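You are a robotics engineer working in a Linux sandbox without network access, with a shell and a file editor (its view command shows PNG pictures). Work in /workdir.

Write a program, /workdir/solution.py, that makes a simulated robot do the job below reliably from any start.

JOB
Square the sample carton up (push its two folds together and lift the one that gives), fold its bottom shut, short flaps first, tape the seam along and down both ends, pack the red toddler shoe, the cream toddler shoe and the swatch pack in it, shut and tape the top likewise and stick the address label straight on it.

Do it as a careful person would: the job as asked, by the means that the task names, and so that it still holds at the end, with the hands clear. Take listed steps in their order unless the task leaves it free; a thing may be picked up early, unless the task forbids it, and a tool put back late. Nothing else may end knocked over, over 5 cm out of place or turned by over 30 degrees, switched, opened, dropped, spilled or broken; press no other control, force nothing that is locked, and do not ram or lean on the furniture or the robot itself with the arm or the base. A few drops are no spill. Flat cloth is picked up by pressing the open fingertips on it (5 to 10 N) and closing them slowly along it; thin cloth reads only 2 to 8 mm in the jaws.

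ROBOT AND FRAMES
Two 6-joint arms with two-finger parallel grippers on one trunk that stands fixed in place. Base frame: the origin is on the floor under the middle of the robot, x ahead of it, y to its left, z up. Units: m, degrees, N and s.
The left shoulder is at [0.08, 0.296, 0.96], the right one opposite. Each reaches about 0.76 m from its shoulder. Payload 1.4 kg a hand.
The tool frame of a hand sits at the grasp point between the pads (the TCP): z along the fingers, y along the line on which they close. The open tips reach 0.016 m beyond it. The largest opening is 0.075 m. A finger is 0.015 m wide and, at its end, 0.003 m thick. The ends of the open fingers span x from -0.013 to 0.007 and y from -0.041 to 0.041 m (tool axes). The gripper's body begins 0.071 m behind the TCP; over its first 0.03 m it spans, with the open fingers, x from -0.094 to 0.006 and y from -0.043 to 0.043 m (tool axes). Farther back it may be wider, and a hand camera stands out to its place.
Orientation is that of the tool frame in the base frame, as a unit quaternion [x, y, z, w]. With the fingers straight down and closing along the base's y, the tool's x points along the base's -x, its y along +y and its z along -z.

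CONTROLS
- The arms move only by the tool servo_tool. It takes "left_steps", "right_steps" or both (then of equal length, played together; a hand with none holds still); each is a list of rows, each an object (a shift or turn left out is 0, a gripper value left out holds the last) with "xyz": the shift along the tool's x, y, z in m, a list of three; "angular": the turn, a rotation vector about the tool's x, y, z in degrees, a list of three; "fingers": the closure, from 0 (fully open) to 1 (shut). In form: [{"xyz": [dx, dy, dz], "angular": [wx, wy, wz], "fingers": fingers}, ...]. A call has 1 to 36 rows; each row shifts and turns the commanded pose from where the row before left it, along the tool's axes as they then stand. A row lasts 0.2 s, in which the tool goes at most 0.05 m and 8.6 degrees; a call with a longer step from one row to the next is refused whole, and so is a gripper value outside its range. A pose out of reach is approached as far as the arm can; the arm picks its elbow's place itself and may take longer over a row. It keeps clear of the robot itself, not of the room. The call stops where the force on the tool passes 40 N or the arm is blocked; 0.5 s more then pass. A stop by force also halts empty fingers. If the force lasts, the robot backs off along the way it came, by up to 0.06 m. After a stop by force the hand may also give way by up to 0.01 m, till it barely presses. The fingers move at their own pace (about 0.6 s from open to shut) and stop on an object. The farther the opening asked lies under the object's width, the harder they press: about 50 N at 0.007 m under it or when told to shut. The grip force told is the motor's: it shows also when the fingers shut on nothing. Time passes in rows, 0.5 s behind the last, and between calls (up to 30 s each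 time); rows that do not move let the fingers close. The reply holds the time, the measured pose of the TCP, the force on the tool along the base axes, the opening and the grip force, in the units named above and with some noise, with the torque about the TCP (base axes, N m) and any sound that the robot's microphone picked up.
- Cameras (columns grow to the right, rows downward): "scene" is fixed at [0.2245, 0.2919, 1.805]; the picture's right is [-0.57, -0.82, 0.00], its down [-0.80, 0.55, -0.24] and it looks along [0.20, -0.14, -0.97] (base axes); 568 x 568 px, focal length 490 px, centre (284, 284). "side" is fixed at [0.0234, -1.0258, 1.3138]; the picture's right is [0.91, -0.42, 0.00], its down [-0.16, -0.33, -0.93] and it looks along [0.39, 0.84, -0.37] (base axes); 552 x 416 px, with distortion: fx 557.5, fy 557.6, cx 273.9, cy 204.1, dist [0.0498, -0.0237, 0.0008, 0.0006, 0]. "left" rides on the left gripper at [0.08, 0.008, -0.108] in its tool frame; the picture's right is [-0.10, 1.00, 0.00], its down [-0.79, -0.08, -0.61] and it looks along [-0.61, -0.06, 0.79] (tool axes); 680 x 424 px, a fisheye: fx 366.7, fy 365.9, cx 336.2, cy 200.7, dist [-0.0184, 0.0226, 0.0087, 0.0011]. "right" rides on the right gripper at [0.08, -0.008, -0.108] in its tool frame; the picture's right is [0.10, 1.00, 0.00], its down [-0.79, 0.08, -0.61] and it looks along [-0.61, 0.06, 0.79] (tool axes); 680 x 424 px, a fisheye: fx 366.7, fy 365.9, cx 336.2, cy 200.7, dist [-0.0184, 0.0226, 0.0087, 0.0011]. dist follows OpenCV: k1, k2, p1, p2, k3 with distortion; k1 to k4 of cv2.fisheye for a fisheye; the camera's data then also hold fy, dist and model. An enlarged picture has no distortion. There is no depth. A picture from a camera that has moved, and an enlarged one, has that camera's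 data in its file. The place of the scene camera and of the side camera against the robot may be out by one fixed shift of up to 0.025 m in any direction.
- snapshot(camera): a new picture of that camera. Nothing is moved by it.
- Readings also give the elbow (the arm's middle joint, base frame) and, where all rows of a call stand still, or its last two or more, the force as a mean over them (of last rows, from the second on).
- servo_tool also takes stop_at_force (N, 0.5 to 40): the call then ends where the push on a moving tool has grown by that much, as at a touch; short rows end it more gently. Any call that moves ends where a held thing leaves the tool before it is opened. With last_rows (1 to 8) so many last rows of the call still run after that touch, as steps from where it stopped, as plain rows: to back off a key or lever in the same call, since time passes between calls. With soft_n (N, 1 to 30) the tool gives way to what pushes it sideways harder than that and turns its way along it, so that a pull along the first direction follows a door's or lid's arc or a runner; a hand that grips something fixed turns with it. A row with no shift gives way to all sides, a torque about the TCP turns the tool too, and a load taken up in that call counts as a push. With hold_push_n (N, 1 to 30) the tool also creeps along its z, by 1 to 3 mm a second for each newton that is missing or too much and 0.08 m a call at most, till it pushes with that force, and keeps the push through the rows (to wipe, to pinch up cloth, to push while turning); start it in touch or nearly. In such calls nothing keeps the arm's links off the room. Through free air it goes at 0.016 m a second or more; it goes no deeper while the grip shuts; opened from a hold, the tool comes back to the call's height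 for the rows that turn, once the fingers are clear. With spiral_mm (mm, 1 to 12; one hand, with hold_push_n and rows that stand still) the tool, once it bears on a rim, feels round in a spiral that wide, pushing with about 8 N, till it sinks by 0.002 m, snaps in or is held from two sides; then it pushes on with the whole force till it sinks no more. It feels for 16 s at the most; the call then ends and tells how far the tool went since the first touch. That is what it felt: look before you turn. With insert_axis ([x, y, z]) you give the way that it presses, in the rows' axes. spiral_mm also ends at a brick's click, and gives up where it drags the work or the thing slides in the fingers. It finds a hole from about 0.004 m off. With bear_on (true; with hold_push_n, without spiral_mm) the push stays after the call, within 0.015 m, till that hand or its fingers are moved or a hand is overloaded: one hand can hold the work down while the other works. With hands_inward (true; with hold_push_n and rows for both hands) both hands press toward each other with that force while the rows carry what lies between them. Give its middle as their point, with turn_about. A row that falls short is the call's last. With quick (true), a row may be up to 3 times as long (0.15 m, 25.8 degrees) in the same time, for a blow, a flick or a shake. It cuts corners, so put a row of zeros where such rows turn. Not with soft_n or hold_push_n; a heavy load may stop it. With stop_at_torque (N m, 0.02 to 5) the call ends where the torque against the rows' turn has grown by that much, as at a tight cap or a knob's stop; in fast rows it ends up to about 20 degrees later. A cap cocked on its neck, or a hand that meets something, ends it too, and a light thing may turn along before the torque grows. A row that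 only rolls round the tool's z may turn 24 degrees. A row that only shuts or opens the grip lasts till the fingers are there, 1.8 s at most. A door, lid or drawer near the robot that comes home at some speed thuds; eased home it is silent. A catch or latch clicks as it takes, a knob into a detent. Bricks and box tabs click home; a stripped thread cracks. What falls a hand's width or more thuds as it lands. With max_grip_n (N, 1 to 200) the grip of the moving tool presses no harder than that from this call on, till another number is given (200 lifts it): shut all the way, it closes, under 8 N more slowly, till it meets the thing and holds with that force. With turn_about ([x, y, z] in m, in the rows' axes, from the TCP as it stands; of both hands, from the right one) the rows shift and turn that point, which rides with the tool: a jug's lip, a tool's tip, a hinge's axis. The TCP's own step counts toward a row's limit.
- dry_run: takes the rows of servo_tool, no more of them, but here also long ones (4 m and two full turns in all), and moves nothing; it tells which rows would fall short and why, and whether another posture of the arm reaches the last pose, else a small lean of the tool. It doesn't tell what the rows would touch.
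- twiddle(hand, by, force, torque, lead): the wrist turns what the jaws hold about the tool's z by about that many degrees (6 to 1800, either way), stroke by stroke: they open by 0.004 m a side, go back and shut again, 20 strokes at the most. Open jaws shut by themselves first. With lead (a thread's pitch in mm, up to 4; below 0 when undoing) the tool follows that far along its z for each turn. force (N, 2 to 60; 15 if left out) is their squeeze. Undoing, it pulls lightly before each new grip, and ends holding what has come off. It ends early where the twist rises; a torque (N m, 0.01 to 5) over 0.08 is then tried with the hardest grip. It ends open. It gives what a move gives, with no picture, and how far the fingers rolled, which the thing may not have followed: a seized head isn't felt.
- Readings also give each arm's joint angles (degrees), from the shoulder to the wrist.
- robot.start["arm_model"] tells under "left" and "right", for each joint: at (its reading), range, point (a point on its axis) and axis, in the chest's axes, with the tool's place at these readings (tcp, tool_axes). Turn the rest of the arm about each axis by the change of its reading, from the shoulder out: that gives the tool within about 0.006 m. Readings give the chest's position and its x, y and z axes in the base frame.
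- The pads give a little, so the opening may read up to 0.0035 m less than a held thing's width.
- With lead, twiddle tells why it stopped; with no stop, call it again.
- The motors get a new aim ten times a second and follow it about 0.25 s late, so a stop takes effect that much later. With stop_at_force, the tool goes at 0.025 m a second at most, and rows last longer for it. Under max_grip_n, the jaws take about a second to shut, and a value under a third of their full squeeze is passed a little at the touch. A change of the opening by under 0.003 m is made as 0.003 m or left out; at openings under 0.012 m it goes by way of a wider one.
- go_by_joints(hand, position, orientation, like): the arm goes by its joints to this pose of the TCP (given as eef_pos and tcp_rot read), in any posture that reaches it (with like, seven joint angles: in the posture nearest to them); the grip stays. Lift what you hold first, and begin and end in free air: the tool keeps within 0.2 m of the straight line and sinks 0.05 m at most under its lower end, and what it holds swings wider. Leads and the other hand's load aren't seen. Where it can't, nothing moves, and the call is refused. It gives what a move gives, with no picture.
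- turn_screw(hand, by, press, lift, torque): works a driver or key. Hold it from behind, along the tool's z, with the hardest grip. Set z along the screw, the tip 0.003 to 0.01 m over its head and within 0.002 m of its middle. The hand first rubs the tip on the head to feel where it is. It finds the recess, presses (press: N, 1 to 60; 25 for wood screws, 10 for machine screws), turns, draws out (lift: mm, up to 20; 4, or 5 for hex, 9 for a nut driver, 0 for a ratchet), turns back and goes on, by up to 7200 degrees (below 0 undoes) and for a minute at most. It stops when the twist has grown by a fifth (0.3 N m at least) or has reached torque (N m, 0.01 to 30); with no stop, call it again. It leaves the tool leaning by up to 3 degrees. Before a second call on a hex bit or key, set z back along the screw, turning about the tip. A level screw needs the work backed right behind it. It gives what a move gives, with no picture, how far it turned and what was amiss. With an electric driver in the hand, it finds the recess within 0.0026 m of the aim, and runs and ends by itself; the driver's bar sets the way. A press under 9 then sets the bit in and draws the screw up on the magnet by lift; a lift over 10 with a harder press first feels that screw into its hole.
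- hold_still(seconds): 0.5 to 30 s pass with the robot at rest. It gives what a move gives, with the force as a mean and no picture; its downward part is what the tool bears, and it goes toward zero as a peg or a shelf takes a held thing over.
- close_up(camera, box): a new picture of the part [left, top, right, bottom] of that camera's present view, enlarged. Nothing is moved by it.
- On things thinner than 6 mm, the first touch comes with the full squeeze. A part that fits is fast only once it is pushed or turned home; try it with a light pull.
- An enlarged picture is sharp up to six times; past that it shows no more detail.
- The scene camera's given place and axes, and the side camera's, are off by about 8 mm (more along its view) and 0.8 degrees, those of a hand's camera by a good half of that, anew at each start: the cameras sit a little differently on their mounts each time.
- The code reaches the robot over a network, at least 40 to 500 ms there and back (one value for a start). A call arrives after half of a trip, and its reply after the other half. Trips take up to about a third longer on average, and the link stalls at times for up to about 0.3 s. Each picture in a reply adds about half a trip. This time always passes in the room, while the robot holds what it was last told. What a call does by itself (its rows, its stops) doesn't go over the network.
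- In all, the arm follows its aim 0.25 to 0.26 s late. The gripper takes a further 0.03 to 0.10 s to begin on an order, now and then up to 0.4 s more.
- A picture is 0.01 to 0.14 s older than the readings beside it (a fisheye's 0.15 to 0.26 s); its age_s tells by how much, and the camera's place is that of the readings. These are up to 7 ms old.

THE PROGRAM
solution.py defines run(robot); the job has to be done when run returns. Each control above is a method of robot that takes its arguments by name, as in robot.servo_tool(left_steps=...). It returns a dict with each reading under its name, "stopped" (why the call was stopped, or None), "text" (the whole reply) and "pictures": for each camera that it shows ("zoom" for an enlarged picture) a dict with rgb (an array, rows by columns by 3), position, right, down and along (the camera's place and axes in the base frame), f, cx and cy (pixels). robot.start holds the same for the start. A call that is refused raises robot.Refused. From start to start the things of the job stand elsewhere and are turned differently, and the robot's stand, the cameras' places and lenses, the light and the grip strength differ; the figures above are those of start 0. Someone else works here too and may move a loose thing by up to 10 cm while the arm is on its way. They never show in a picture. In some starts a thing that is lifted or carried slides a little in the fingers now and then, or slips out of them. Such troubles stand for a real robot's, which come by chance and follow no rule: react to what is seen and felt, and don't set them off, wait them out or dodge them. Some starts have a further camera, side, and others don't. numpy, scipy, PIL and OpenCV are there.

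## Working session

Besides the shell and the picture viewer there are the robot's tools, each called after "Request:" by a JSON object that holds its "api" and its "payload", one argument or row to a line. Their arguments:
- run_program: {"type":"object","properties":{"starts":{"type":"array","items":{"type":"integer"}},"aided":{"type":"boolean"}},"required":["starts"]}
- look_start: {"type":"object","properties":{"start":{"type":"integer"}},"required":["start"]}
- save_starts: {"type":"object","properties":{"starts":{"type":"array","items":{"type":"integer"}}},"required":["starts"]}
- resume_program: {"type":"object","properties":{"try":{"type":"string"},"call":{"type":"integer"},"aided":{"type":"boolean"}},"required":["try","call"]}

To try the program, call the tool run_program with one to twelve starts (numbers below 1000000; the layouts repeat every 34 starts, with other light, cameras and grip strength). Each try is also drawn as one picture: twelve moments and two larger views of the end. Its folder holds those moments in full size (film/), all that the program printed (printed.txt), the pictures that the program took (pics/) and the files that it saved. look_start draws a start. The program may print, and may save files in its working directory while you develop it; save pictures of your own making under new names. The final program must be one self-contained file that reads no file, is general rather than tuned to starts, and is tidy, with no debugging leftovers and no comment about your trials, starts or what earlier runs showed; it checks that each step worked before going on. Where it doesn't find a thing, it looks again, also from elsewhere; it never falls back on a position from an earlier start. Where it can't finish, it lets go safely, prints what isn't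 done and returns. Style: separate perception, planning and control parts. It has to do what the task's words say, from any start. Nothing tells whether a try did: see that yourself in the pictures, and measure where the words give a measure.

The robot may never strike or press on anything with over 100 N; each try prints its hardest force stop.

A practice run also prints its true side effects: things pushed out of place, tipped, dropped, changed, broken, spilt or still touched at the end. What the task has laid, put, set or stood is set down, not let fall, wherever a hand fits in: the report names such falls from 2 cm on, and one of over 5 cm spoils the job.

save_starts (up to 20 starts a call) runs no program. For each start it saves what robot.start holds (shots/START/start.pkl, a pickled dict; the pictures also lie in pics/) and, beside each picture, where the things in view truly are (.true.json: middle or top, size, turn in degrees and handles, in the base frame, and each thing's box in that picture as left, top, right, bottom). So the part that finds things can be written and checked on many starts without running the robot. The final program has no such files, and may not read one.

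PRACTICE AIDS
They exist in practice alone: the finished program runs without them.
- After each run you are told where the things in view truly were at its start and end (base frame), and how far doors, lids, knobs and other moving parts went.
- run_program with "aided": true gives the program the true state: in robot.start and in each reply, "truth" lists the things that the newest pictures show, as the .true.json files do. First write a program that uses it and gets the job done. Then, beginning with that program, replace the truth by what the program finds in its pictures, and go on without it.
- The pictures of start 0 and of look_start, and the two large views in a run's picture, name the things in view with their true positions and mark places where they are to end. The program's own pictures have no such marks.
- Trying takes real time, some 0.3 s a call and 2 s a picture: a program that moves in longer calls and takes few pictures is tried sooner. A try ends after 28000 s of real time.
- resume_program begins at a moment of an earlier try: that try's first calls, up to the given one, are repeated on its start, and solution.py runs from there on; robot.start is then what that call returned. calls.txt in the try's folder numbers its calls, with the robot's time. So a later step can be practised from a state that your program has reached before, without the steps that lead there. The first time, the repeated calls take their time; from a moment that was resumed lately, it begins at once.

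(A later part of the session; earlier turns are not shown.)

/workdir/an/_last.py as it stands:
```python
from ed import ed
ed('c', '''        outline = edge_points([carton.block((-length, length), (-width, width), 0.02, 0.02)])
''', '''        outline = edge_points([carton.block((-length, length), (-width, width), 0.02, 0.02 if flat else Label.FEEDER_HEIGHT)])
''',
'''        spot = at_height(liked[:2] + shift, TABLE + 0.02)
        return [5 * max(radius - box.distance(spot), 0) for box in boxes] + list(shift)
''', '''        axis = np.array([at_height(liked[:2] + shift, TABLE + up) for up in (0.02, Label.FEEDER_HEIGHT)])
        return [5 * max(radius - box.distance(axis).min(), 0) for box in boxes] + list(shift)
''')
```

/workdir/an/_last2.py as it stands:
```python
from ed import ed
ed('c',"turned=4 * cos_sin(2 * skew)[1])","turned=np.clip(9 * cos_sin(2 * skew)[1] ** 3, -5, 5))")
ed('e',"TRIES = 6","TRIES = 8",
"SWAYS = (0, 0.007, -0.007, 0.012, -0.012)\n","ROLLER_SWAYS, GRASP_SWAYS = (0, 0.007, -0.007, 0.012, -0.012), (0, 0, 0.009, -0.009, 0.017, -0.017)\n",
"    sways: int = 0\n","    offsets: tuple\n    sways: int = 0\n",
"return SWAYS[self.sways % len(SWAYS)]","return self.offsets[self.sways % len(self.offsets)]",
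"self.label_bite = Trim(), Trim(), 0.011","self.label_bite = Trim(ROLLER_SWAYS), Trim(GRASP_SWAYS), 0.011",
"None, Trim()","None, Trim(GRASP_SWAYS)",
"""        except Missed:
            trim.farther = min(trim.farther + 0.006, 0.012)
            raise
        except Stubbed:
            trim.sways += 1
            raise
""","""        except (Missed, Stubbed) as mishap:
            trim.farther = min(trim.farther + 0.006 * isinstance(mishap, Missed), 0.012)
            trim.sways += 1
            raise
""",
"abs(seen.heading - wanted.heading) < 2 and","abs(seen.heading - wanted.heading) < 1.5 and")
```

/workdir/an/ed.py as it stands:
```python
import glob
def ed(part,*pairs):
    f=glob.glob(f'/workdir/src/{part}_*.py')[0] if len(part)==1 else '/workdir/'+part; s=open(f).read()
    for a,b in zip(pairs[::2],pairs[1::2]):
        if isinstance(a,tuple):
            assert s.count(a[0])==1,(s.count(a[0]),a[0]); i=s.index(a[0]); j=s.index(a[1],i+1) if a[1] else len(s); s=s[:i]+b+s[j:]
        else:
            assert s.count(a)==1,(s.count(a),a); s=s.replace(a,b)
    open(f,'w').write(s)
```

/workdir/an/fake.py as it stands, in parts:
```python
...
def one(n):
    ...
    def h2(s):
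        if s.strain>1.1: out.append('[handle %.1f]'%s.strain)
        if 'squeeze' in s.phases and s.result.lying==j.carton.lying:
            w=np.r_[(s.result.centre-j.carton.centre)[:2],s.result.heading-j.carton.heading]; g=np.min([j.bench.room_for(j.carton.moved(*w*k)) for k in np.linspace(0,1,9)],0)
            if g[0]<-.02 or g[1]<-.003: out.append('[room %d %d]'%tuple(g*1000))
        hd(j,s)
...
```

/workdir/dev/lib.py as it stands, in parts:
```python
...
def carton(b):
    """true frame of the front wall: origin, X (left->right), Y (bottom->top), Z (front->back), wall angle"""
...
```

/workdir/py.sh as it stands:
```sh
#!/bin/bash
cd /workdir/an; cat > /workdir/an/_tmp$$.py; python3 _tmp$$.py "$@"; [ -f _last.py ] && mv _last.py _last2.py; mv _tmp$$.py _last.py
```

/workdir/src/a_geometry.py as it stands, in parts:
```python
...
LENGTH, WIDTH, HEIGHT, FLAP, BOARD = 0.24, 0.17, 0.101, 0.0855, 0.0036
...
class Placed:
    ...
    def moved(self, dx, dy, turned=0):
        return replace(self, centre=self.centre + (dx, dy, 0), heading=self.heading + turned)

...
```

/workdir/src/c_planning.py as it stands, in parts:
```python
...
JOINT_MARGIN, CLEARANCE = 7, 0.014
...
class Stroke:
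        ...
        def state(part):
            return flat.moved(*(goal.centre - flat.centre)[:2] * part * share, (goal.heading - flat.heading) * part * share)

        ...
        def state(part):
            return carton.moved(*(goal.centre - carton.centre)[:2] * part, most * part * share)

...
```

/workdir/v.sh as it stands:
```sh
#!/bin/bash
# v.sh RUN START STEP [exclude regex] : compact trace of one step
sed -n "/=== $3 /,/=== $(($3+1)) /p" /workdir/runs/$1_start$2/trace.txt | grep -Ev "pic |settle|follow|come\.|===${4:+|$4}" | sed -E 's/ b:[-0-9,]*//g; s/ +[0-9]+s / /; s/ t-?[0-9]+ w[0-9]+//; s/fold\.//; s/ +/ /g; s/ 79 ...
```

```bash
cd /workdir && cp -r src bak/src_c20a; cat /tmp/fake_after.txt | awk '{$2=$3=$4=$5=$6=$7=""; print}' | grep -E "strain|TROUBLE|route|handle|-[0-9]+\]"; for s in 154 147; do echo == $s; W=130 ./v.sh 082 $s 8 | head -24; done
```

```text
2       3: [strain 1.1] 9: [room -46 24] [room -46 23] [room -33 23]
5       3: [strain 1.0] 5: [room -23 72] [room -23 72] 9: [room -22 55] [room -22 59]
8       15: [strain 1.3] [high lab 1.06]
13       14: [room 16 -9]
14       3: [strain 1.1] 9: [room -36 47] [room -36 47]
15       15: [strain 1.0]
23       3: [strain 1.0] 9: [room -48 37] [room -48 38] [room -36 37]
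28       5: [room 38 -3] 15: [strain 1.1] [high lab 1.06]
== 154
 SEE swatch pack [642 300] 84.5 err [5 0] -1.5 
236 handle.SQUEEZE l[0 4 -5]f7 r[4 -2 2]f7 c[406 -125] h90 t:0,0,1,- 
237 handle.WORK l[-3 6 -5]f7 r[3 0 1]f7 c[385 -89] h90 
238 handle.EASE l[3 -2 5] r[0 1 0] t:0,0,-,- 
239 handle.GO l[1 0 2] r[0 1 0] t:0,0,1,0 
 SEE carton 0.3s [386 -86] -90.0 err [1 3] -0.2 
 PLAN strain 0.06
246 grasp.GRASP l[-8 2 -21] t:-,0,-,0 
!! Trying again: the fingers do not get round the swatch pack.
247 draw_back.let_go l[-2 -1 -1] r[1 -1 0] 
 SEE carton 0.2s [386 -86] -89.9 
 SEE swatch pack [649 300] 87.7 err [5 -1] -0.3 
 PLAN strain 0.06
257 grasp.GRASP l[-5 3 -5] 
260 grip left 0.000 -> 0.0495 ('swatch pack', True, 'in tool', '[-2 -1 18]', 'at', '[648 302 752]', -89.0, 0)
262 lift.pack.LIFT l[14 -3 26] H[-6 -5 21] y-90 t3 
268 pack l[1 -1 -3] c[385 -88] h90 t:0,0,1,0 H[-13 -2 19] y93 t23 
269 pack l[0 1 -10] H[-14 -2 17] y93 t23 
270 pack l[-2 2 -8] H[-13 -2 18] y93 t23 
271 pack l[0 1 -4] t:0,-,1,0 H[-13 -1 17] y93 t23 
272 pack l[0 -2 -1] c[385 -95] h90 H[-13 -1 17] y94 t22 
273 pack l[-2 0 -11] c[386 -101] h91 H[-13 0 17] y93 t22 
274 pack.SET l[-3 3 -16] c[387 -104] h91 H[-14 -1 16] y93 t23 
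275 grip left 0.059 -> 0.0594 ('swatch pack', True, 'in tool', '[-15 1 16]', 'at', '[390 -185 760]', 93.0, 0)
== 147
 SEE swatch pack [588 437] 135.0 err [-9 1] 0.0 
255 handle.SQUEEZE l[0 5 -4]f7 r[4 -2 2]f7 c[420 -115] h88 t:0,0,1,- 
256 handle.WORK l[-3 7 -3]f7 r[2 1 0]f7 c[392 -87] h91 
257 handle.EASE l[4 1 6] r[1 0 -2] c[392 -86] h92 
258 handle.GO l[0 2 2] r[2 0 0] c[391 -86] h92 t:0,0,1,0 
 SEE carton 0.3s [386 -88] -87.6 err [-5 -1] 0.3 
 PLAN strain 0.04
263 grasp.GRASP l[0 -1 -1] t:-,-,-,- 
264 grip left 0.000 -> 0.0000 ('swatch pack', True, 'in tool', '[5 -76 6]', 'at', '[529 390 752]', 141.0, 0)
266 grip left 0.075 -> 0.0750 ('swatch pack', True, 'in tool', '[5 -76 6]', 'at', '[529 390 752]', 141.0, 0)
267 release l[1 3 8] t:-,0,-,- 
!! Trying again: the fingers missed the swatch pack.
268 draw_back.let_go l[-1 3 -1] r[1 -1 0] 
 SEE carton 0.2s [386 -87] -87.6 
 SEE swatch pack [521 391] 141.0 err [-8 1] 0.0 
 PLAN strain 0.04
277 grasp.GRASP l[0 -1 -2] 
278 grip left 0.000 -> 0.0452 ('swatch pack', True, 'in tool', '[-9 2 12]', 'at', '[528 388 752]', 141.0, 0)
280 lift.pack.LIFT l[1 1 7] H[-10 0 14] y140 t1 
282 pack l[1 -4 11] t:0,0,1,0 H[-3 6 13] y92 t17 
283 pack l[-1 -1 -8] H[-3 6 13] y93 t18 
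284 pack l[-2 -1 -5] H[-3 7 12] y92 t17 
285 pack l[0 0 -2] t:0,-,1,0 H[-2 8 11] y93 t17 
286 pack l[0 -1 -1] c[391 -88] h92 H[-1 8 11] y93 t17 
```

```bash
cd /workdir && grep -n -B12 -A4 '!! Trying' runs/082_start155/trace.txt | cut -c1-170 | grep -v pic; grep '=== ' runs/082_start155/trace.txt | cut -c1-60 | tr '\n' ';'
```

```text
39-   SEE cream shoe [446 474] -149.4 err [11 -4] -0.4  
40-   SEE swatch pack [586 438] 50.2 err [6 -8] -0.8  
41-=== 1 square the carton up (call 32, real 51s)
42-   PLAN strain 0.42
43- 33   72s follow.travel.come       l[1 -10 5] r[2 -7 2] c[445 -43 747] h-115 t0 w2 b:0,0,-,- t:0,0,-,0  
44- 34   75s come.square              l[1 -1 0] r[3 -1 1] c[445 -43 747] h-115 t0 w2 b:0,0,-,- t:0,0,0,0  
45- 35   76s settle.come.square       r[-3 -3 -1] c[445 -43 747] h-115 t0 w2 b:0,0,-,- t:0,0,0,0  
46- 36   77s settle.come.square       r[5 0 2] c[445 -43 747] h-115 t0 w2 b:0,0,-,- t:0,0,0,-  
47- 37   79s square                   l[4 -2 -4]f2 r[6 2 -2]f2 c[445 -43 747] h-115 t0 w2 b:0,0,-,- t:0,0,0,-  
48- 38   81s square                   l[3 5 -5]f6 r[6 2 -3]f6 c[440 -53 747] h-116 t0 w2 b:0,0,-,- t:0,0,0,0  
49- 39   84s square                   l[2 2 0]f10 r[-6 -1 -3]f10 c[444 -54 757] h-115 t0 w2 b:0,0,-,- t:0,0,0,0  
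50- 40   86s square                   l[0 0 0] r[0 0 0] c[447 -55 763] h-114 t0 w5 b:0,0,-,- t:0,0,0,0  
51:!! Trying again: stopped in row 7 (right hand): the arm was blocked; the commanded pose is now the measured one.
52- 41   90s draw_back.let_go         l[6 6 6] r[-2 -4 1] c[442 -64 747] h-114 t0 w2 b:0,0,0,0 t:0,0,-,-  
53- 42   97s follow.travel.stand_aside l[-3 -1 -4] r[-2 -2 9] b:-,-,-,- t:-,-,-,-  
55-   SEE carton 0.5s [443 -69] -114.9   
=== 0 find the things (call 0, real 0s);=== 1 square the carton up (call 32, real 51s);=== 2 stand it bottom up (call 63, real 149s);=== 3 fold the short bottom flaps (call 77, real 186s);=== 4 fold the long bottom flaps (call 94, real 243s);=== 5 tape the bottom (call 106, real 280s);=== 6 lay the carton down (call 210, real 614s);=== 7 stand it on its bottom (call 219, real 635s);=== 8 pack the swatch pack (call 228, real 658s);=== 9 turn the free end to the right (call 262, real 739s);=== 10 pack the red shoe (call 289, real 808s);=== 11 pack the cream shoe (call 324, real 887s);=== 12 fold the short top flaps (call 351, real 941s);=== 13 fold the long top flaps (call 369, real 994s);=== 14 tape the top (call 393, real 1089s);=== 15 stick the label on (call 527, real 1544s);=== 16 press the label down (call 559, real 1673s);
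```

```bash
cd /workdir/an && tail -4 /tmp/fake_after.txt; sed -e "s/if g\[0\]<-.02 or g\[1\]<-.003: out.append('\[room %d %d\]'%tuple(g\*1000))/ds={k:min(b.distance(m.edge_points([j.carton.moved(*w*q).block((-.12,.12),(-.085,.085),.02,.075)])).min() for b in v.boxes() for q in np.linspace(0,1,19)) for k,v in j.bench.things.items()}; k=min(ds,key=ds.get); out.extend(['[%s %d: %s h%d + %s]'%(k,ds[k]*1000,(j.carton.centre[:2]*1000).round(),j.carton.heading,(w*(1000,1000,1)).round())]*int(ds[k]<.012))/" fake.py > fake2.py; time python3 fake2.py 13 28 21 11
```

```text
real	14m23.249s
user	24m51.191s
sys	0m7.486s
13 cpu 37 calls 368 t 1284 14: [label 2: [ 420. -165.] h-111 + [-12.  20.  76.]]
28 cpu 66 calls 350 t 1239 5: [label 6: [432. -89.] h-92 + [ 2. 16. 64.]] 14: [label 6: [470. -99.] h-108 + [ 6. 15. 76.]] 15: [strain 1.1] [high lab 1.06]
21 cpu 37 calls 350 t 1221 
11 cpu 37 calls 344 t 1215 8: [high swa 1.06]
real	1m45.228s
user	2m58.654s
sys	0m0.823s
```

```bash
cd /workdir && ./py.sh <<'E'
from ed import ed
ed('c', '''        def state(part):
            return carton.moved(*(goal.centre - carton.centre)[:2] * part, most * part * share)
''', '''        def state(part):
            """A wide turn needs the room that the goal has, so the carton goes there early."""
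            return carton.moved(*(goal.centre - carton.centre)[:2] * min(part * (4 if abs(whole) > 90 else 1), 1), most * part * share)
''',
'''math.hypot(LENGTH, WIDTH) / 2 + CLEARANCE
''', '''math.hypot(LENGTH, WIDTH) / 2 + 0.02
''')
E
cd an; time python3 fake2.py 13 28 21 11
```

```text
13 cpu 37 calls 368 t 1285 14: [label 2: [ 420. -165.] h-111 + [-15.  25.  76.]]
28 cpu 68 calls 355 t 1252 5: [label 8: [432. -89.] h-92 + [ 3. 22. 65.]] 14: [label 5: [ 478. -103.] h-107 + [10. 20. 72.]] 15: [strain 1.1] [high lab 1.06]
21 cpu 39 calls 350 t 1221 
11 cpu 38 calls 344 t 1215 8: [high swa 1.06]
real	1m48.772s
user	3m4.620s
sys	0m0.823s
```

```bash
cd /workdir/an && python3 - <<'E'
s=open('fake2.py').read()
s=s.replace("j.carton.moved(*w*q).block","j.carton.moved(*(mid(q)-mid(0))[:2],w[2]*q).block")
s=s.replace("            w=np.r_[","            mid=lambda q:sum(s.phases['work'][h][int(round(q*8))].point for h in m.SIDE)/2; w=np.r_[").replace("np.linspace(0,1,19)","np.linspace(0,1,9)")
s=s.replace("int(ds[k]<.012))","int(ds[k]<.016)); out.extend(['[edge %d]'%(g[0]*1000)]*int(g[0]<-.04))")
open('fake2.py','w').write(s)
E
time python3 fake2.py 13 28 20 11
```

```text
13 cpu 39 calls 368 t 1285 14: [label 15: [ 420. -165.] h-111 + [-15.  25.  76.]]
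28 cpu 68 calls 355 t 1252 15: [strain 1.1] [high lab 1.06]
20 cpu 49 calls 371 t 1287 9: [edge -46] [edge -45] 10: [strain 1.0] 15: [high lab 1.02]
11 cpu 37 calls 344 t 1215 8: [high swa 1.06] 9: [edge -42] [edge -42]
real	1m47.333s
user	3m14.460s
sys	0m0.974s
```

```bash
cd /workdir && cat src/[a-e]_*.py > solution.py && python3 -m py_compile solution.py && rm -rf bak/src_c20a && cp -r src bak/src_c20a && cd an && python3 lint.py; (python3 fake2.py > /tmp/fake_after2.txt 2>&1 &) ; echo ok
```

```text
Counter({130: 70, 140: 12, 150: 1}) 2887
ok
```

Request:
{"api": "run_program", "payload": {
  "starts": [160,161,162,163,164,165,166,167,168,169,170,171]
}}

```text
start 160: the program ran to its end; ended at 452 s after 147 calls; force stops 0; side effects: parcel is still touched; picture: runs/083_start160/film.png
truly, at the start (base frame, m): toddler shoe middle [0.399, 0.356, 0.762], turned 9.0 degrees; sample carton inside top [0.46, 0.056, 0.828], turned -83.0 degrees; toddler shoe middle [0.345, 0.504, 0.763], turned -35.0 degrees; swatch pack middle [0.511, 0.423, 0.752], turned 116.0 degrees; address label middle [0.516, -0.33, 0.815], turned -83.0 degrees; red tape gun middle [0.496, 0.251, 0.769], turned 17.0 degrees; label feeder middle [0.542, -0.327, 0.777], turned -83.0 degrees; sample carton right bottom flap middle [0.44, -0.153, 0.745], turned to -0.0 degrees (shut 90.0, open 0.0); sample carton back bottom flap middle [0.432, -0.118, 0.752], turned to 0.0 degrees (shut 90.0, open 0.0); sample carton left bottom flap middle [0.411, 0.086, 0.749], turned to 0.0 degrees (shut 90.0, open 0.0); sample carton left wall middle [0.501, 0.096, 0.749], turned to 2.0 degrees (shut 90.0, open 0.0); sample carton front bottom flap middle [0.411,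 0.05, 0.742], turned to 0.0 degrees (shut 90.0, open 0.0); sample carton back wall middle [0.525, -0.107, 0.752], turned to 178.0 degrees (shut 90.0, open 0.0); cream jar middle [0.466, -0.734, 0.763], turned -83.0 degrees; sample carton left top flap middle [0.59, 0.107, 0.749], turned to 0.0 degrees (shut 90.0, open 0.0)
truly, at the end (base frame, m): sample carton middle [0.194, -0.07, 0.83], turned -97.0 degrees; toddler shoe middle [0.399, 0.356, 0.762], turned 9.0 degrees; toddler shoe middle [0.345, 0.504, 0.763], turned -35.0 degrees; swatch pack middle [0.511, 0.423, 0.752], turned 116.0 degrees; address label middle [0.516, -0.33, 0.815], turned -83.0 degrees; sample carton right wall middle [0.257, -0.208, 0.851], turned to 87.7 degrees (shut 90.0, open 0.0); sample carton right bottom flap middle [0.247, -0.168, 0.893], turned to 98.1 degrees (shut 90.0, open 0.0); sample carton right top flap middle [0.293, -0.203, 0.768], turned to 0.3 degrees (shut 90.0, open 0.0); sample carton back bottom flap middle [0.289, -0.103, 0.957], turned to 49.3 degrees (shut 90.0, open 0.0); cream jar middle [0.466, -0.734, 0.763], turned -83.0 degrees
truly, parts that move: sample carton right bottom flap turns from 90 (shut) to 0 (open) degrees: -0 at the start, -0 to 161.1 on the way, 98.1 at the end; sample carton back bottom flap turns from 90 (shut) to 0 (open) degrees: 0 at the start, -6.3 to 90.5 on the way, 49.3 at the end; sample carton left bottom flap turns from 90 (shut) to 0 (open) degrees: 0 at the start, 0 to 156.3 on the way, 94.9 at the end; sample carton left wall turns from 90 (shut) to 0 (open) degrees: 2 at the start, 2 to 135 on the way, 87.7 at the end; sample carton front bottom flap turns from 90 (shut) to 0 (open) degrees: 0 at the start, 0 to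 90.4 on the way, 53 at the end; sample carton back wall turns from 90 (shut) to 0 (open) degrees: 178 at the start, 45 to 178 on the way, 92.3 at the end; sample carton left top flap turns from 90 (shut) to 0 (open) degrees: 0 at the start, 0 to 0.1 on the way, 0.1 at the end; sample carton front top flap turns from 90 (shut) to 0 (open) degrees: 0 at the start, -8.8 to 1.5 on the way, 1.3 at the end
Trying again: a long flap stands up again.
Trying again: a flap does not go down.
Trying again: a long flap stands up again.
Trying again: the carton is not as it should be.
Stopped: the carton is not as it should be. Not done: fold the long bottom flaps, tape the bottom, lay the carton down, stand it on its bottom, pack the swatch pack, turn the free end to the right, pack the red shoe, pack the cream shoe, fold the short top flaps, fold the long top flaps, tape the top, stick the label on, press the label down.

start 161: the program ran to its end; ended at 1596 s after 621 calls; force stops 0; side effects: none; picture: runs/083_start161/film.png
truly, at the start (base frame, m): sample carton middle [0.463, -0.128, 0.742], turned -79.0 degrees; toddler shoe middle [0.397, 0.223, 0.762], turned 5.0 degrees; sample carton inside top [0.419, -0.136, 0.828], turned -79.0 degrees; toddler shoe middle [0.372, 0.372, 0.763], turned 76.0 degrees; swatch pack middle [0.566, 0.239, 0.752], turned -36.0 degrees; address label middle [0.495, -0.483, 0.815], turned -76.0 degrees; sample carton front bottom flap middle [0.371, -0.146, 0.742], turned to 0.0 degrees (shut 90.0, open 0.0); sample carton left bottom flap middle [0.368, -0.111, 0.749], turned to 0.0 degrees (shut 90.0, open 0.0); sample carton back bottom flap middle [0.403, -0.313, 0.752], turned to 0.0 degrees (shut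 90.0, open 0.0); sample carton left wall middle [0.457, -0.094, 0.749], turned to 2.0 degrees (shut 90.0, open 0.0); sample carton right bottom flap middle [0.414, -0.346, 0.745], turned to -0.0 degrees (shut 90.0, open 0.0); sample carton back wall middle [0.495, -0.295, 0.752], turned to 178.0 degrees (shut 90.0, open 0.0); sample carton left top flap middle [0.545, -0.077, 0.749], turned to 0.0 degrees (shut 90.0, open 0.0); sample carton front top flap middle [0.555, -0.11, 0.742], turned to 0.0 degrees (shut 90.0, open 0.0); sample carton back top flap middle [0.587, -0.277, 0.752], turned to 0.0 degrees (shut 90.0, open 0.0); label feeder middle [0.52, -0.477, 0.777], turned -76.0 degrees
truly, at the end (base frame, m): sample carton middle [0.298, -0.229, 0.792], turned 107.0 degrees; toddler shoe middle [0.337, -0.184, 0.768], turned 103.0 degrees; sample carton inside top [0.381, -0.204, 0.748], turned 107.0 degrees; toddler shoe middle [0.4, -0.159, 0.768], turned -74.0 degrees; swatch pack middle [0.405, -0.276, 0.76], turned -75.0 degrees; address label middle [0.344, -0.209, 0.845], turned 14.0 degrees; sample carton left top flap middle [0.405, -0.281, 0.839], turned to 90.0 degrees (shut 90.0, open 0.0); sample carton left wall middle [0.416, -0.323, 0.792], turned to 91.2 degrees (shut 90.0, open 0.0); sample carton front top flap middle [0.339, -0.217, 0.843], turned to 90.3 degrees (shut 90.0, open 0.0); label feeder middle [0.52, -0.477, 0.777], turned -76.0 degrees; sample carton left bottom flap middle [0.405, -0.281, 0.745], turned to 89.7 degrees (shut 90.0, open 0.0); sample carton front bottom flap middle [0.339, -0.217, 0.742], turned to 90.0 degrees (shut 90.0, open 0.0)
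truly, parts that move: sample carton front bottom flap turns from 90 (shut) to 0 (open) degrees: 0 at the start, 0 to 90.6 on the way, 90 at the end; sample carton left bottom flap turns from 90 (shut) to 0 (open) degrees: 0 at the start, 0 to 152.5 on the way, 89.7 at the end; sample carton back bottom flap turns from 90 (shut) to 0 (open) degrees: 0 at the start, -5.2 to 90.4 on the way, 90 at the end; sample carton left wall turns from 90 (shut) to 0 (open) degrees: 2 at the start, 2 to 135 on the way, 91.2 at the end; sample carton right bottom flap turns from 90 (shut) to 0 (open) degrees: -0 at the start, -0 to 164.2 on the way, 89.7 at the end; sample carton back wall turns from 90 (shut) to 0 (open) degrees: 178 at the start, 45 to 178 on the way, 88.8 at the end; sample carton left top flap turns from 90 (shut) to 0 (open) degrees: 0 at the start, -1.4 to 115.7 on the way, 90 at the end; sample carton front top flap turns from 90 (shut) to 0 (open) degrees: 0 at the start, -0.1 to 90.3 on the way, 90.3 at the end
Trying again: the roller has left the carton.
The carton is packed, taped and labelled.

start 162: the program ran to its end; ended at 204 s after 85 calls; force stops 0; side effects: none; picture: runs/083_start162/film.png
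truly, at the start (base frame, m): sample carton middle [0.398, -0.064, 0.742], turned -109.0 degrees; toddler shoe middle [0.341, 0.263, 0.762], turned -6.0 degrees; sample carton inside top [0.356, -0.049, 0.828], turned -109.0 degrees; toddler shoe middle [0.379, 0.355, 0.763], turned 152.0 degrees; swatch pack middle [0.581, 0.318, 0.752], turned -162.0 degrees; address label middle [0.4, -0.447, 0.815], turned -100.0 degrees; red tape gun middle [0.429, 0.132, 0.769], turned 3.0 degrees; sample carton front bottom flap middle [0.309, -0.033, 0.742], turned to 0.0 degrees (shut 90.0, open 0.0); sample carton left bottom flap middle [0.325, -0.001, 0.749], turned to 0.0 degrees (shut 90.0, open 0.0); sample carton left wall middle [0.41, -0.03, 0.749], turned to 2.0 degrees (shut 90.0, open 0.0); sample carton back bottom flap middle [0.254, -0.193, 0.752], turned to 0.0 degrees (shut 90.0, open 0.0); sample carton back wall middle [0.343, -0.224, 0.752], turned to 178.0 degrees (shut 90.0, open 0.0); sample carton right bottom flap middle [0.246, -0.228, 0.745], turned to -0.0 degrees (shut 90.0, open 0.0); sample carton right wall middle [0.331, -0.257, 0.745], turned to 2.0 degrees (shut 90.0, open 0.0); sample carton front top flap middle [0.487, -0.094, 0.742], turned to 0.0 degrees (shut 90.0, open 0.0); sample carton left top flap middle [0.495, -0.06, 0.749], turned to 0.0 degrees (shut 90.0, open 0.0)
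truly, at the end (base frame, m): sample carton middle [0.38, -0.1, 0.742], turned -109.0 degrees; toddler shoe middle [0.341, 0.263, 0.762], turned -6.0 degrees; sample carton inside top [0.338, -0.085, 0.828], turned -109.0 degrees; toddler shoe middle [0.379, 0.355, 0.763], turned 152.0 degrees; swatch pack middle [0.581, 0.318, 0.752], turned -162.0 degrees; address label middle [0.4, -0.447, 0.815], turned -100.0 degrees; label feeder middle [0.425, -0.452, 0.777], turned -100.0 degrees; cream jar middle [0.17, -0.818, 0.763], turned -97.0 degrees; sample carton right bottom flap middle [0.257, -0.181, 0.828], turned to -0.0 degrees (shut 90.0, open 0.0); sample carton right wall middle [0.343, -0.21, 0.829], turned to 93.6 degrees (shut 90.0, open 0.0); sample carton right top flap middle [0.428, -0.239, 0.828], turned to -0.0 degrees (shut 90.0, open 0.0); buffing brush middle [0.242, -0.862, 0.761], turned -93.0 degrees
truly, parts that move: sample carton front bottom flap turns from 90 (shut) to 0 (open) degrees: 0 at the start, 0 to 0.1 on the way, 0.1 at the end; sample carton left bottom flap turns from 90 (shut) to 0 (open) degrees: 0 at the start, 0 to 0 on the way, -0 at the end; sample carton left wall turns from 90 (shut) to 0 (open) degrees: 2 at the start, 2 to 135 on the way, 93.6 at the end; sample carton back bottom flap turns from 90 (shut) to 0 (open) degrees: 0 at the start, 0 to 0.1 on the way, 0.1 at the end; sample carton back wall turns from 90 (shut) to 0 (open) degrees: 178 at the start, 45 to 178 on the way, 86.4 at the end; sample carton right bottom flap turns from 90 (shut) to 0 (open) degrees: -0 at the start, -0 to -0 on the way, -0 at the end; sample carton right wall turns from 90 (shut) to 0 (open) degrees: 2 at the start, 2 to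 135 on the way, 93.6 at the end; sample carton front top flap turns from 90 (shut) to 0 (open) degrees: 0 at the start, 0 to 0 on the way, 0 at the end
Trying again: the carton is not as it should be.
Stopped: the carton is not as it should be. Not done: square the carton up, stand it bottom up, fold the short bottom flaps, fold the long bottom flaps, tape the bottom, lay the carton down, stand it on its bottom, pack the swatch pack, turn the free end to the right, pack the red shoe, pack the cream shoe, fold the short top flaps, fold the long top flaps, tape the top, stick the label on, press the label down.

start 163: the program ran to its end; ended at 1536 s after 558 calls; force stops 0; side effects: none; picture: runs/083_start163/film.png
truly, at the start (base frame, m): sample carton middle [0.443, 0.054, 0.742], turned -80.0 degrees; toddler shoe middle [0.359, 0.35, 0.762], turned 5.0 degrees; sample carton inside top [0.399, 0.047, 0.828], turned -80.0 degrees; toddler shoe middle [0.312, 0.502, 0.763], turned 77.0 degrees; swatch pack middle [0.59, 0.419, 0.752], turned -163.0 degrees; address label middle [0.479, -0.322, 0.815], turned -87.0 degrees; sample carton front bottom flap middle [0.351, 0.038, 0.742], turned to 0.0 degrees (shut 90.0, open 0.0); sample carton left bottom flap middle [0.349, 0.073, 0.749], turned to 0.0 degrees (shut 90.0, open 0.0); sample carton back bottom flap middle [0.381, -0.129, 0.752], turned to 0.0 degrees (shut 90.0, open 0.0); sample carton right bottom flap middle [0.391, -0.163, 0.745], turned to -0.0 degrees (shut 90.0, open 0.0); red tape gun middle [0.448, 0.237, 0.769], turned 13.0 degrees; sample carton left wall middle [0.437, 0.089, 0.749], turned to 2.0 degrees (shut 90.0, open 0.0); sample carton back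 wall middle [0.473, -0.113, 0.752], turned to 178.0 degrees (shut 90.0, open 0.0); sample carton right wall middle [0.48, -0.148, 0.745], turned to 2.0 degrees (shut 90.0, open 0.0); sample carton front top flap middle [0.536, 0.071, 0.742], turned to 0.0 degrees (shut 90.0, open 0.0); sample carton left top flap middle [0.526, 0.105, 0.749], turned to 0.0 degrees (shut 90.0, open 0.0)
truly, at the end (base frame, m): sample carton middle [0.372, -0.063, 0.792], turned 64.0 degrees; toddler shoe middle [0.44, -0.044, 0.768], turned 62.0 degrees; sample carton inside top [0.45, -0.1, 0.748], turned 64.0 degrees; toddler shoe middle [0.499, -0.08, 0.769], turned 66.0 degrees; swatch pack middle [0.414, -0.166, 0.76], turned 68.0 degrees; address label middle [0.412, -0.077, 0.846], turned -28.0 degrees; cream jar middle [0.346, -0.742, 0.763], turned -87.0 degrees; sample carton left wall middle [0.397, -0.21, 0.792], turned to 89.9 degrees (shut 90.0, open 0.0); cream jar middle [0.349, -0.822, 0.763], turned -87.0 degrees; buffing brush middle [0.424, -0.774, 0.761], turned -83.0 degrees
truly, parts that move: sample carton front bottom flap turns from 90 (shut) to 0 (open) degrees: 0 at the start, 0 to 90.8 on the way, 90 at the end; sample carton left bottom flap turns from 90 (shut) to 0 (open) degrees: 0 at the start, 0 to 154.2 on the way, 89.7 at the end; sample carton back bottom flap turns from 90 (shut) to 0 (open) degrees: 0 at the start, -3.4 to 90.8 on the way, 90 at the end; sample carton right bottom flap turns from 90 (shut) to 0 (open) degrees: -0 at the start, -0.3 to 163.1 on the way, 89.7 at the end; sample carton left wall turns from 90 (shut) to 0 (open) degrees: 2 at the start, 2 to 135 on the way, 89.9 at the end; sample carton back wall turns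 from 90 (shut) to 0 (open) degrees: 178 at the start, 45 to 178 on the way, 90.1 at the end; sample carton right wall turns from 90 (shut) to 0 (open) degrees: 2 at the start, 2 to 135 on the way, 89.9 at the end; sample carton front top flap turns from 90 (shut) to 0 (open) degrees: 0 at the start, 0 to 90.3 on the way, 90.1 at the end
The carton is packed, taped and labelled.

start 164: the program ran to its end; ended at 1452 s after 547 calls; force stops 0; side effects: none; picture: runs/083_start164/film.png
truly, at the start (base frame, m): toddler shoe middle [0.365, 0.424, 0.762], turned -171.0 degrees; sample carton inside top [0.454, 0.072, 0.828], turned -84.0 degrees; toddler shoe middle [0.415, 0.541, 0.763], turned -136.0 degrees; swatch pack middle [0.571, 0.497, 0.752], turned -94.0 degrees; address label middle [0.352, -0.316, 0.815], turned -72.0 degrees; label feeder middle [0.377, -0.308, 0.777], turned -72.0 degrees; sample carton right bottom flap middle [0.432, -0.137, 0.745], turned to -0.0 degrees (shut 90.0, open 0.0); sample carton back bottom flap middle [0.424, -0.103, 0.752], turned to 0.0 degrees (shut 90.0, open 0.0); cream jar middle [0.353, -0.706, 0.763], turned -86.0 degrees; sample carton back wall middle [0.518, -0.092, 0.752], turned to 178.0 degrees (shut 90.0, open 0.0); buffing brush middle [0.432, -0.736, 0.761], turned -82.0 degrees; red tape gun middle [0.439, 0.264, 0.769], turned 16.0 degrees
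truly, at the end (base frame, m): sample carton middle [0.382, -0.081, 0.792], turned 75.0 degrees; toddler shoe middle [0.438, -0.067, 0.768], turned -111.0 degrees; sample carton inside top [0.466, -0.104, 0.748], turned 75.0 degrees; toddler shoe middle [0.494, -0.077, 0.768], turned -110.0 degrees; swatch pack middle [0.455, -0.188, 0.76], turned 74.0 degrees; address label middle [0.436, -0.059, 0.845], turned -19.0 degrees; cream jar middle [0.353, -0.706, 0.763], turned -86.0 degrees; label feeder middle [0.377, -0.308, 0.777], turned -72.0 degrees; cream jar middle [0.359, -0.786, 0.763], turned -86.0 degrees; buffing brush middle [0.432, -0.736, 0.761], turned -82.0 degrees
truly, parts that move: sample carton right bottom flap turns from 90 (shut) to 0 (open) degrees: -0 at the start, -0 to 159.1 on the way, 89.7 at the end; sample carton back bottom flap turns from 90 (shut) to 0 (open) degrees: 0 at the start, -5.2 to 90.6 on the way, 90 at the end; sample carton back wall turns from 90 (shut) to 0 (open) degrees: 178 at the start, 45 to 178 on the way, 88.5 at the end; sample carton left bottom flap turns from 90 (shut) to 0 (open) degrees: 0 at the start, 0 to 159.6 on the way, 89.7 at the end; sample carton front bottom flap turns from 90 (shut) to 0 (open) degrees: 0 at the start, 0 to 90.6 on the way, 90 at the end; sample carton left wall turns from 90 (shut) to 0 (open) degrees: 2 at the start, 2 to 135 on the way, 91.5 at the end; sample carton left top flap turns from 90 (shut) to 0 (open) degrees: 0 at the start, 0 to 117 on the way, 89.9 at the end; sample carton front top flap turns from 90 (shut) to 0 (open) degrees: 0 at the start, -5.8 to 90.3 on the way, 90 at the end
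Trying again: a long flap stands up again.
The carton is packed, taped and labelled.

start 165: the program ran to its end; ended at 1495 s after 555 calls; force stops 0; side effects: none; picture: runs/083_start165/film.png
truly, at the start (base frame, m): sample carton middle [0.423, -0.052, 0.742], turned -77.0 degrees; toddler shoe middle [0.294, 0.316, 0.762], turned 15.0 degrees; sample carton inside top [0.379, -0.062, 0.828], turned -77.0 degrees; toddler shoe middle [0.335, 0.434, 0.763], turned 160.0 degrees; swatch pack middle [0.483, 0.403, 0.752], turned -76.0 degrees; address label middle [0.475, -0.404, 0.815], turned -74.0 degrees; label feeder middle [0.5, -0.397, 0.777], turned -74.0 degrees; sample carton back bottom flap middle [0.368, -0.238, 0.752], turned to 0.0 degrees (shut 90.0, open 0.0); sample carton back wall middle [0.46, -0.218, 0.752], turned to 178.0 degrees (shut 90.0, open 0.0); sample carton right top flap middle [0.555, -0.232, 0.745], turned to -0.0 degrees (shut 90.0, open 0.0); red tape gun middle [0.417, 0.173, 0.769], turned 12.0 degrees; sample carton back top flap middle [0.552, -0.197, 0.752], turned to 0.0 degrees (shut 90.0, open 0.0); sample carton front bottom flap middle [0.331, -0.073, 0.742], turned to 0.0 degrees (shut 90.0, open 0.0); cream jar middle [0.33, -0.798, 0.763], turned -86.0 degrees
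truly, at the end (base frame, m): sample carton middle [0.329, -0.062, 0.792], turned 57.0 degrees; toddler shoe middle [0.395, -0.051, 0.768], turned 60.0 degrees; sample carton inside top [0.401, -0.109, 0.748], turned 57.0 degrees; toddler shoe middle [0.453, -0.086, 0.768], turned -122.0 degrees; swatch pack middle [0.363, -0.176, 0.76], turned -119.0 degrees; address label middle [0.371, -0.084, 0.845], turned -34.0 degrees; cream jar middle [0.33, -0.798, 0.763], turned -86.0 degrees; sample carton left wall middle [0.337, -0.209, 0.792], turned to 88.2 degrees (shut 90.0, open 0.0); label feeder middle [0.5, -0.397, 0.777], turned -73.0 degrees; sample carton left top flap middle [0.359, -0.172, 0.839], turned to 89.9 degrees (shut 90.0, open 0.0)
truly, parts that move: sample carton back bottom flap turns from 90 (shut) to 0 (open) degrees: 0 at the start, -9.9 to 90.7 on the way, 90 at the end; sample carton back wall turns from 90 (shut) to 0 (open) degrees: 178 at the start, 45 to 178 on the way, 91.8 at the end; sample carton right top flap turns from 90 (shut) to 0 (open) degrees: -0 at the start, -0.2 to 117.8 on the way, 89.9 at the end; sample carton back top flap turns from 90 (shut) to 0 (open) degrees: 0 at the start, -1.5 to 90.3 on the way, 90.2 at the end; sample carton front bottom flap turns from 90 (shut) to 0 (open) degrees: 0 at the start, 0 to 90.7 on the way, 90 at the end; sample carton left bottom flap turns from 90 (shut) to 0 (open) degrees: 0 at the start, -0.8 to 162.9 on the way, 89.7 at the end; sample carton left wall turns from 90 (shut) to 0 (open) degrees: 2 at the start, 2 to 135 on the way, 88.2 at the end; sample carton left top flap turns from 90 (shut) to 0 (open) degrees: 0 at the start, -1 to 114.8 on the way, 89.9 at the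 end
Trying again: stopped in row 4 (left hand): the arm was blocked (hand on something outside); the commanded pose is now the measured one.
The carton is packed, taped and labelled.

start 166: the program ran to its end; ended at 1862 s after 709 calls; force stops 0; side effects: none; picture: runs/083_start166/film.png
truly, at the start (base frame, m): sample carton middle [0.451, -0.054, 0.742], turned -100.0 degrees; toddler shoe middle [0.351, 0.468, 0.762], turned 89.0 degrees; sample carton inside top [0.407, -0.047, 0.828], turned -100.0 degrees; toddler shoe middle [0.613, 0.461, 0.763], turned -174.0 degrees; swatch pack middle [0.645, 0.339, 0.752], turned 78.0 degrees; address label middle [0.349, -0.441, 0.815], turned -104.0 degrees; label feeder middle [0.374, -0.447, 0.777], turned -104.0 degrees; sample carton right bottom flap middle [0.326, -0.241, 0.745], turned to -0.0 degrees (shut 90.0, open 0.0); sample carton right wall middle [0.415, -0.256, 0.745], turned to 2.0 degrees (shut 90.0, open 0.0); sample carton back bottom flap middle [0.329, -0.205, 0.752], turned to 0.0 degrees (shut 90.0, open 0.0); sample carton back wall middle [0.421, -0.222, 0.752], turned to 178.0 degrees (shut 90.0, open 0.0); sample carton back top flap middle [0.514, -0.238, 0.752], turned to 0.0 degrees (shut 90.0, open 0.0); cream jar middle [0.342, -0.806, 0.763], turned -89.0 degrees; sample carton front bottom flap middle [0.358, -0.038, 0.742], turned to 0.0 degrees (shut 90.0, open 0.0)
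truly, at the end (base frame, m): sample carton middle [0.556, -0.2, 0.792], turned -100.0 degrees; toddler shoe middle [0.498, -0.223, 0.768], turned 79.0 degrees; sample carton inside top [0.471, -0.184, 0.748], turned -100.0 degrees; toddler shoe middle [0.445, -0.206, 0.768], turned 73.0 degrees; swatch pack middle [0.474, -0.101, 0.76], turned 82.0 degrees; address label middle [0.349, -0.441, 0.815], turned -104.0 degrees; label feeder middle [0.374, -0.447, 0.777], turned -104.0 degrees; sample carton right wall middle [0.45, -0.303, 0.792], turned to 90.5 degrees (shut 90.0, open 0.0); cream jar middle [0.342, -0.806, 0.763], turned -89.0 degrees; sample carton right top flap middle [0.458, -0.261, 0.839], turned to 90.0 degrees (shut 90.0, open 0.0)
truly, parts that move: sample carton right bottom flap turns from 90 (shut) to 0 (open) degrees: -0 at the start, -0 to 161.3 on the way, 89.7 at the end; sample carton right wall turns from 90 (shut) to 0 (open) degrees: 2 at the start, 2 to 135 on the way, 90.5 at the end; sample carton back bottom flap turns from 90 (shut) to 0 (open) degrees: 0 at the start, -5 to 90.7 on the way, 90 at the end; sample carton back wall turns from 90 (shut) to 0 (open) degrees: 178 at the start, 45 to 178 on the way, 89.5 at the end; sample carton back top flap turns from 90 (shut) to 0 (open) degrees: 0 at the start, -3.5 to 90.3 on the way, 89.8 at the end; sample carton front bottom flap turns from 90 (shut) to 0 (open) degrees: 0 at the start, 0 to 90.7 on the way, 90 at the end; sample carton left bottom flap turns from 90 (shut) to 0 (open) degrees: 0 at the start, 0 to 164.5 on the way, 89.8 at the end; sample carton left wall turns from 90 (shut) to 0 (open) degrees: 2 at the start, 2 to 135 on the way, 90.5 at the end
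Trying again: the roller has left the carton.
Trying again: the roller has left the carton.
Trying again: the roller has left the carton.
Trying again: the roller has left the carton.
Trying again: the roller has left the carton.
Trying again: the roller has left the carton.
Trying again: the roller has left the carton.
Trying again: the roller has left the carton.
Stopped: the roller has left the carton. Not done: tape the top, stick the label on, press the label down.

start 167: the program ran to its end; ended at 1502 s after 569 calls; force stops 0; side effects: none; picture: runs/083_start167/film.png
truly, at the start (base frame, m): sample carton middle [0.456, -0.044, 0.742], turned -101.0 degrees; toddler shoe middle [0.406, 0.333, 0.762], turned -8.0 degrees; sample carton inside top [0.413, -0.036, 0.828], turned -101.0 degrees; toddler shoe middle [0.682, 0.405, 0.763], turned -156.0 degrees; swatch pack middle [0.449, 0.511, 0.752], turned 17.0 degrees; address label middle [0.491, -0.445, 0.815], turned -73.0 degrees; red tape gun middle [0.484, 0.177, 0.769], turned 10.0 degrees; label feeder middle [0.516, -0.438, 0.777], turned -73.0 degrees; sample carton right bottom flap middle [0.33, -0.229, 0.745], turned to -0.0 degrees (shut 90.0, open 0.0); sample carton left bottom flap middle [0.374, 0.007, 0.749], turned to 0.0 degrees (shut 90.0, open 0.0); sample carton right wall middle [0.419, -0.246, 0.745], turned to 2.0 degrees (shut 90.0, open 0.0); sample carton back bottom flap middle [0.333, -0.194, 0.752], turned to 0.0 degrees (shut 90.0, open 0.0); sample carton front bottom flap middle [0.364, -0.027, 0.742], turned to 0.0 degrees (shut 90.0, open 0.0); sample carton back wall middle [0.425, -0.211, 0.752], turned to 178.0 degrees (shut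 90.0, open 0.0); sample carton left wall middle [0.463, -0.01, 0.749], turned to 2.0 degrees (shut 90.0, open 0.0); sample carton right top flap middle [0.507, -0.262, 0.745], turned to -0.0 degrees (shut 90.0, open 0.0)
truly, at the end (base frame, m): sample carton middle [0.359, -0.105, 0.792], turned 61.0 degrees; toddler shoe middle [0.427, -0.094, 0.768], turned 60.0 degrees; sample carton inside top [0.435, -0.147, 0.748], turned 61.0 degrees; toddler shoe middle [0.485, -0.126, 0.768], turned -117.0 degrees; swatch pack middle [0.4, -0.22, 0.76], turned -118.0 degrees; address label middle [0.403, -0.127, 0.845], turned -33.0 degrees; cream jar middle [0.306, -0.784, 0.763], turned -92.0 degrees; sample carton left wall middle [0.377, -0.253, 0.792], turned to 89.6 degrees (shut 90.0, open 0.0); sample carton left top flap middle [0.398, -0.215, 0.839], turned to 89.9 degrees (shut 90.0, open 0.0); label feeder middle [0.516, -0.438, 0.777], turned -73.0 degrees
truly, parts that move: sample carton right bottom flap turns from 90 (shut) to 0 (open) degrees: -0 at the start, -0 to 164.1 on the way, 89.7 at the end; sample carton left bottom flap turns from 90 (shut) to 0 (open) degrees: 0 at the start, 0 to 145.6 on the way, 89.7 at the end; sample carton right wall turns from 90 (shut) to 0 (open) degrees: 2 at the start, 2 to 135 on the way, 89.6 at the end; sample carton back bottom flap turns from 90 (shut) to 0 (open) degrees: 0 at the start, -6 to 90.8 on the way, 90 at the end; sample carton front bottom flap turns from 90 (shut) to 0 (open) degrees: 0 at the start, 0 to 90.7 on the way, 90 at the end; sample carton back wall turns from 90 (shut) to 0 (open) degrees: 178 at the start, 45 to 178 on the way, 90.4 at the end; sample carton left wall turns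 from 90 (shut) to 0 (open) degrees: 2 at the start, 2 to 135 on the way, 89.6 at the end; sample carton right top flap turns from 90 (shut) to 0 (open) degrees: -0 at the start, -1.2 to 111.2 on the way, 89.9 at the end
Trying again: the fingers do not get round the cream shoe.
The carton is packed, taped and labelled.

start 168: the program ran to its end; ended at 1526 s after 536 calls; force stops 0; side effects: none; picture: runs/083_start168/film.png
truly, at the start (base frame, m): toddler shoe middle [0.463, 0.355, 0.762], turned 17.0 degrees; sample carton inside top [0.389, -0.027, 0.828], turned -66.0 degrees; toddler shoe middle [0.309, 0.363, 0.763], turned -65.0 degrees; swatch pack middle [0.423, 0.454, 0.752], turned -6.0 degrees; address label middle [0.488, -0.436, 0.815], turned -47.0 degrees; label feeder middle [0.507, -0.418, 0.777], turned -47.0 degrees; sample carton right bottom flap middle [0.43, -0.233, 0.745], turned to -0.0 degrees (shut 90.0, open 0.0); sample carton back bottom flap middle [0.412, -0.202, 0.752], turned to 0.0 degrees (shut 90.0, open 0.0); sample carton back wall middle [0.498, -0.164, 0.752], turned to 178.0 degrees (shut 90.0, open 0.0); sample carton front bottom flap middle [0.344, -0.047, 0.742], turned to 0.0 degrees (shut 90.0, open 0.0); cream jar middle [0.394, -0.797, 0.763], turned -85.0 degrees
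truly, at the end (base frame, m): sample carton middle [0.342, -0.078, 0.792], turned 58.0 degrees; toddler shoe middle [0.412, -0.063, 0.768], turned 57.0 degrees; sample carton inside top [0.416, -0.124, 0.748], turned 58.0 degrees; toddler shoe middle [0.468, -0.1, 0.768], turned -120.0 degrees; swatch pack middle [0.373, -0.19, 0.76], turned -118.0 degrees; address label middle [0.386, -0.096, 0.845], turned -34.0 degrees; sample carton left wall middle [0.352, -0.225, 0.792], turned to 87.9 degrees (shut 90.0, open 0.0); label feeder middle [0.507, -0.418, 0.777], turned -47.0 degrees; sample carton left top flap middle [0.374, -0.188, 0.839], turned to 89.9 degrees (shut 90.0, open 0.0); cream jar middle [0.394, -0.797, 0.763], turned -85.0 degrees
truly, parts that move: sample carton right bottom flap turns from 90 (shut) to 0 (open) degrees: -0 at the start, -0 to 161.7 on the way, 89.7 at the end; sample carton back bottom flap turns from 90 (shut) to 0 (open) degrees: 0 at the start, -4.1 to 90.5 on the way, 90 at the end; sample carton back wall turns from 90 (shut) to 0 (open) degrees: 178 at the start, 45 to 178 on the way, 92.1 at the end; sample carton front bottom flap turns from 90 (shut) to 0 (open) degrees: 0 at the start, 0 to 90.5 on the way, 90 at the end; sample carton left bottom flap turns from 90 (shut) to 0 (open) degrees: 0 at the start, 0 to 151.6 on the way, 89.7 at the end; sample carton left wall turns from 90 (shut) to 0 (open) degrees: 2 at the start, 2 to 135 on the way, 87.9 at the end; sample carton left top flap turns from 90 (shut) to 0 (open) degrees: 0 at the start, -0.9 to 115 on the way, 89.9 at the end; sample carton front top flap turns from 90 (shut) to 0 (open) degrees: 0 at the start, 0 to 90.3 on the way, 90 at the end
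The carton is packed, taped and labelled.

start 169: the program ran to its end; ended at 1515 s after 557 calls; force stops 0; side effects: none; picture: runs/083_start169/film.png
truly, at the start (base frame, m): toddler shoe middle [0.411, 0.28, 0.762], turned -3.0 degrees; sample carton inside top [0.409, -0.027, 0.828], turned -95.0 degrees; toddler shoe middle [0.394, 0.431, 0.763], turned 3.0 degrees; swatch pack middle [0.647, 0.357, 0.752], turned 126.0 degrees; address label middle [0.384, -0.416, 0.815], turned -95.0 degrees; label feeder middle [0.41, -0.418, 0.777], turned -95.0 degrees; red tape gun middle [0.484, 0.156, 0.769], turned 5.0 degrees; sample carton left bottom flap middle [0.367, 0.012, 0.749], turned to 0.0 degrees (shut 90.0, open 0.0); sample carton right bottom flap middle [0.345, -0.227, 0.745], turned to -0.0 degrees (shut 90.0, open 0.0); sample carton left wall middle [0.456, 0.004, 0.749], turned to 2.0 degrees (shut 90.0, open 0.0); sample carton front bottom flap middle [0.36, -0.022, 0.742], turned to 0.0 degrees (shut 90.0, open 0.0); sample carton back bottom flap middle [0.345, -0.191, 0.752], turned to 0.0 degrees (shut 90.0, open 0.0); sample carton right wall middle [0.435, -0.235, 0.745], turned to 2.0 degrees (shut 90.0, open 0.0); sample carton back wall middle [0.438, -0.2, 0.752], turned to 178.0 degrees (shut 90.0, open 0.0); sample carton left top flap middle [0.546, -0.004, 0.749], turned to 0.0 degrees (shut 90.0, open 0.0); sample carton front top flap middle [0.547, -0.039, 0.742], turned to 0.0 degrees (shut 90.0, open 0.0)
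truly, at the end (base frame, m): sample carton middle [0.466, -0.043, 0.792], turned 85.0 degrees; toddler shoe middle [0.52, -0.007, 0.768], turned 81.0 degrees; sample carton inside top [0.553, -0.05, 0.748], turned 85.0 degrees; toddler shoe middle [0.584, -0.008, 0.769], turned 83.0 degrees; swatch pack middle [0.551, -0.124, 0.76], turned 88.0 degrees; address label middle [0.509, -0.044, 0.845], turned -5.0 degrees; label feeder middle [0.41, -0.418, 0.777], turned -95.0 degrees; cream jar middle [0.252, -0.801, 0.763], turned -95.0 degrees; buffing brush middle [0.326, -0.842, 0.761], turned -91.0 degrees; cream jar middle [0.245, -0.88, 0.763], turned -95.0 degrees
truly, parts that move: sample carton left bottom flap turns from 90 (shut) to 0 (open) degrees: 0 at the start, 0 to 155.1 on the way, 89.7 at the end; sample carton right bottom flap turns from 90 (shut) to 0 (open) degrees: -0 at the start, -0 to 165.2 on the way, 89.7 at the end; sample carton left wall turns from 90 (shut) to 0 (open) degrees: 2 at the start, 2 to 135 on the way, 88.6 at the end; sample carton front bottom flap turns from 90 (shut) to 0 (open) degrees: 0 at the start, -0.3 to 90.7 on the way, 90 at the end; sample carton back bottom flap turns from 90 (shut) to 0 (open) degrees: 0 at the start, -5.2 to 90.7 on the way, 90 at the end; sample carton right wall turns from 90 (shut) to 0 (open) degrees: 2 at the start, 2 to 135 on the way, 88.6 at the end; sample carton back wall turns from 90 (shut) to 0 (open) degrees: 178 at the start, 45 to 178 on the way, 91.4 at the end; sample carton left top flap turns from 90 (shut) to 0 (open) degrees: 0 at the start, -1.4 to 115.3 on the way, 89.9 at the end
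The carton is packed, taped and labelled.

start 170: the program ran to its end; ended at 1505 s after 551 calls; force stops 0; side effects: none; picture: runs/083_start170/film.png
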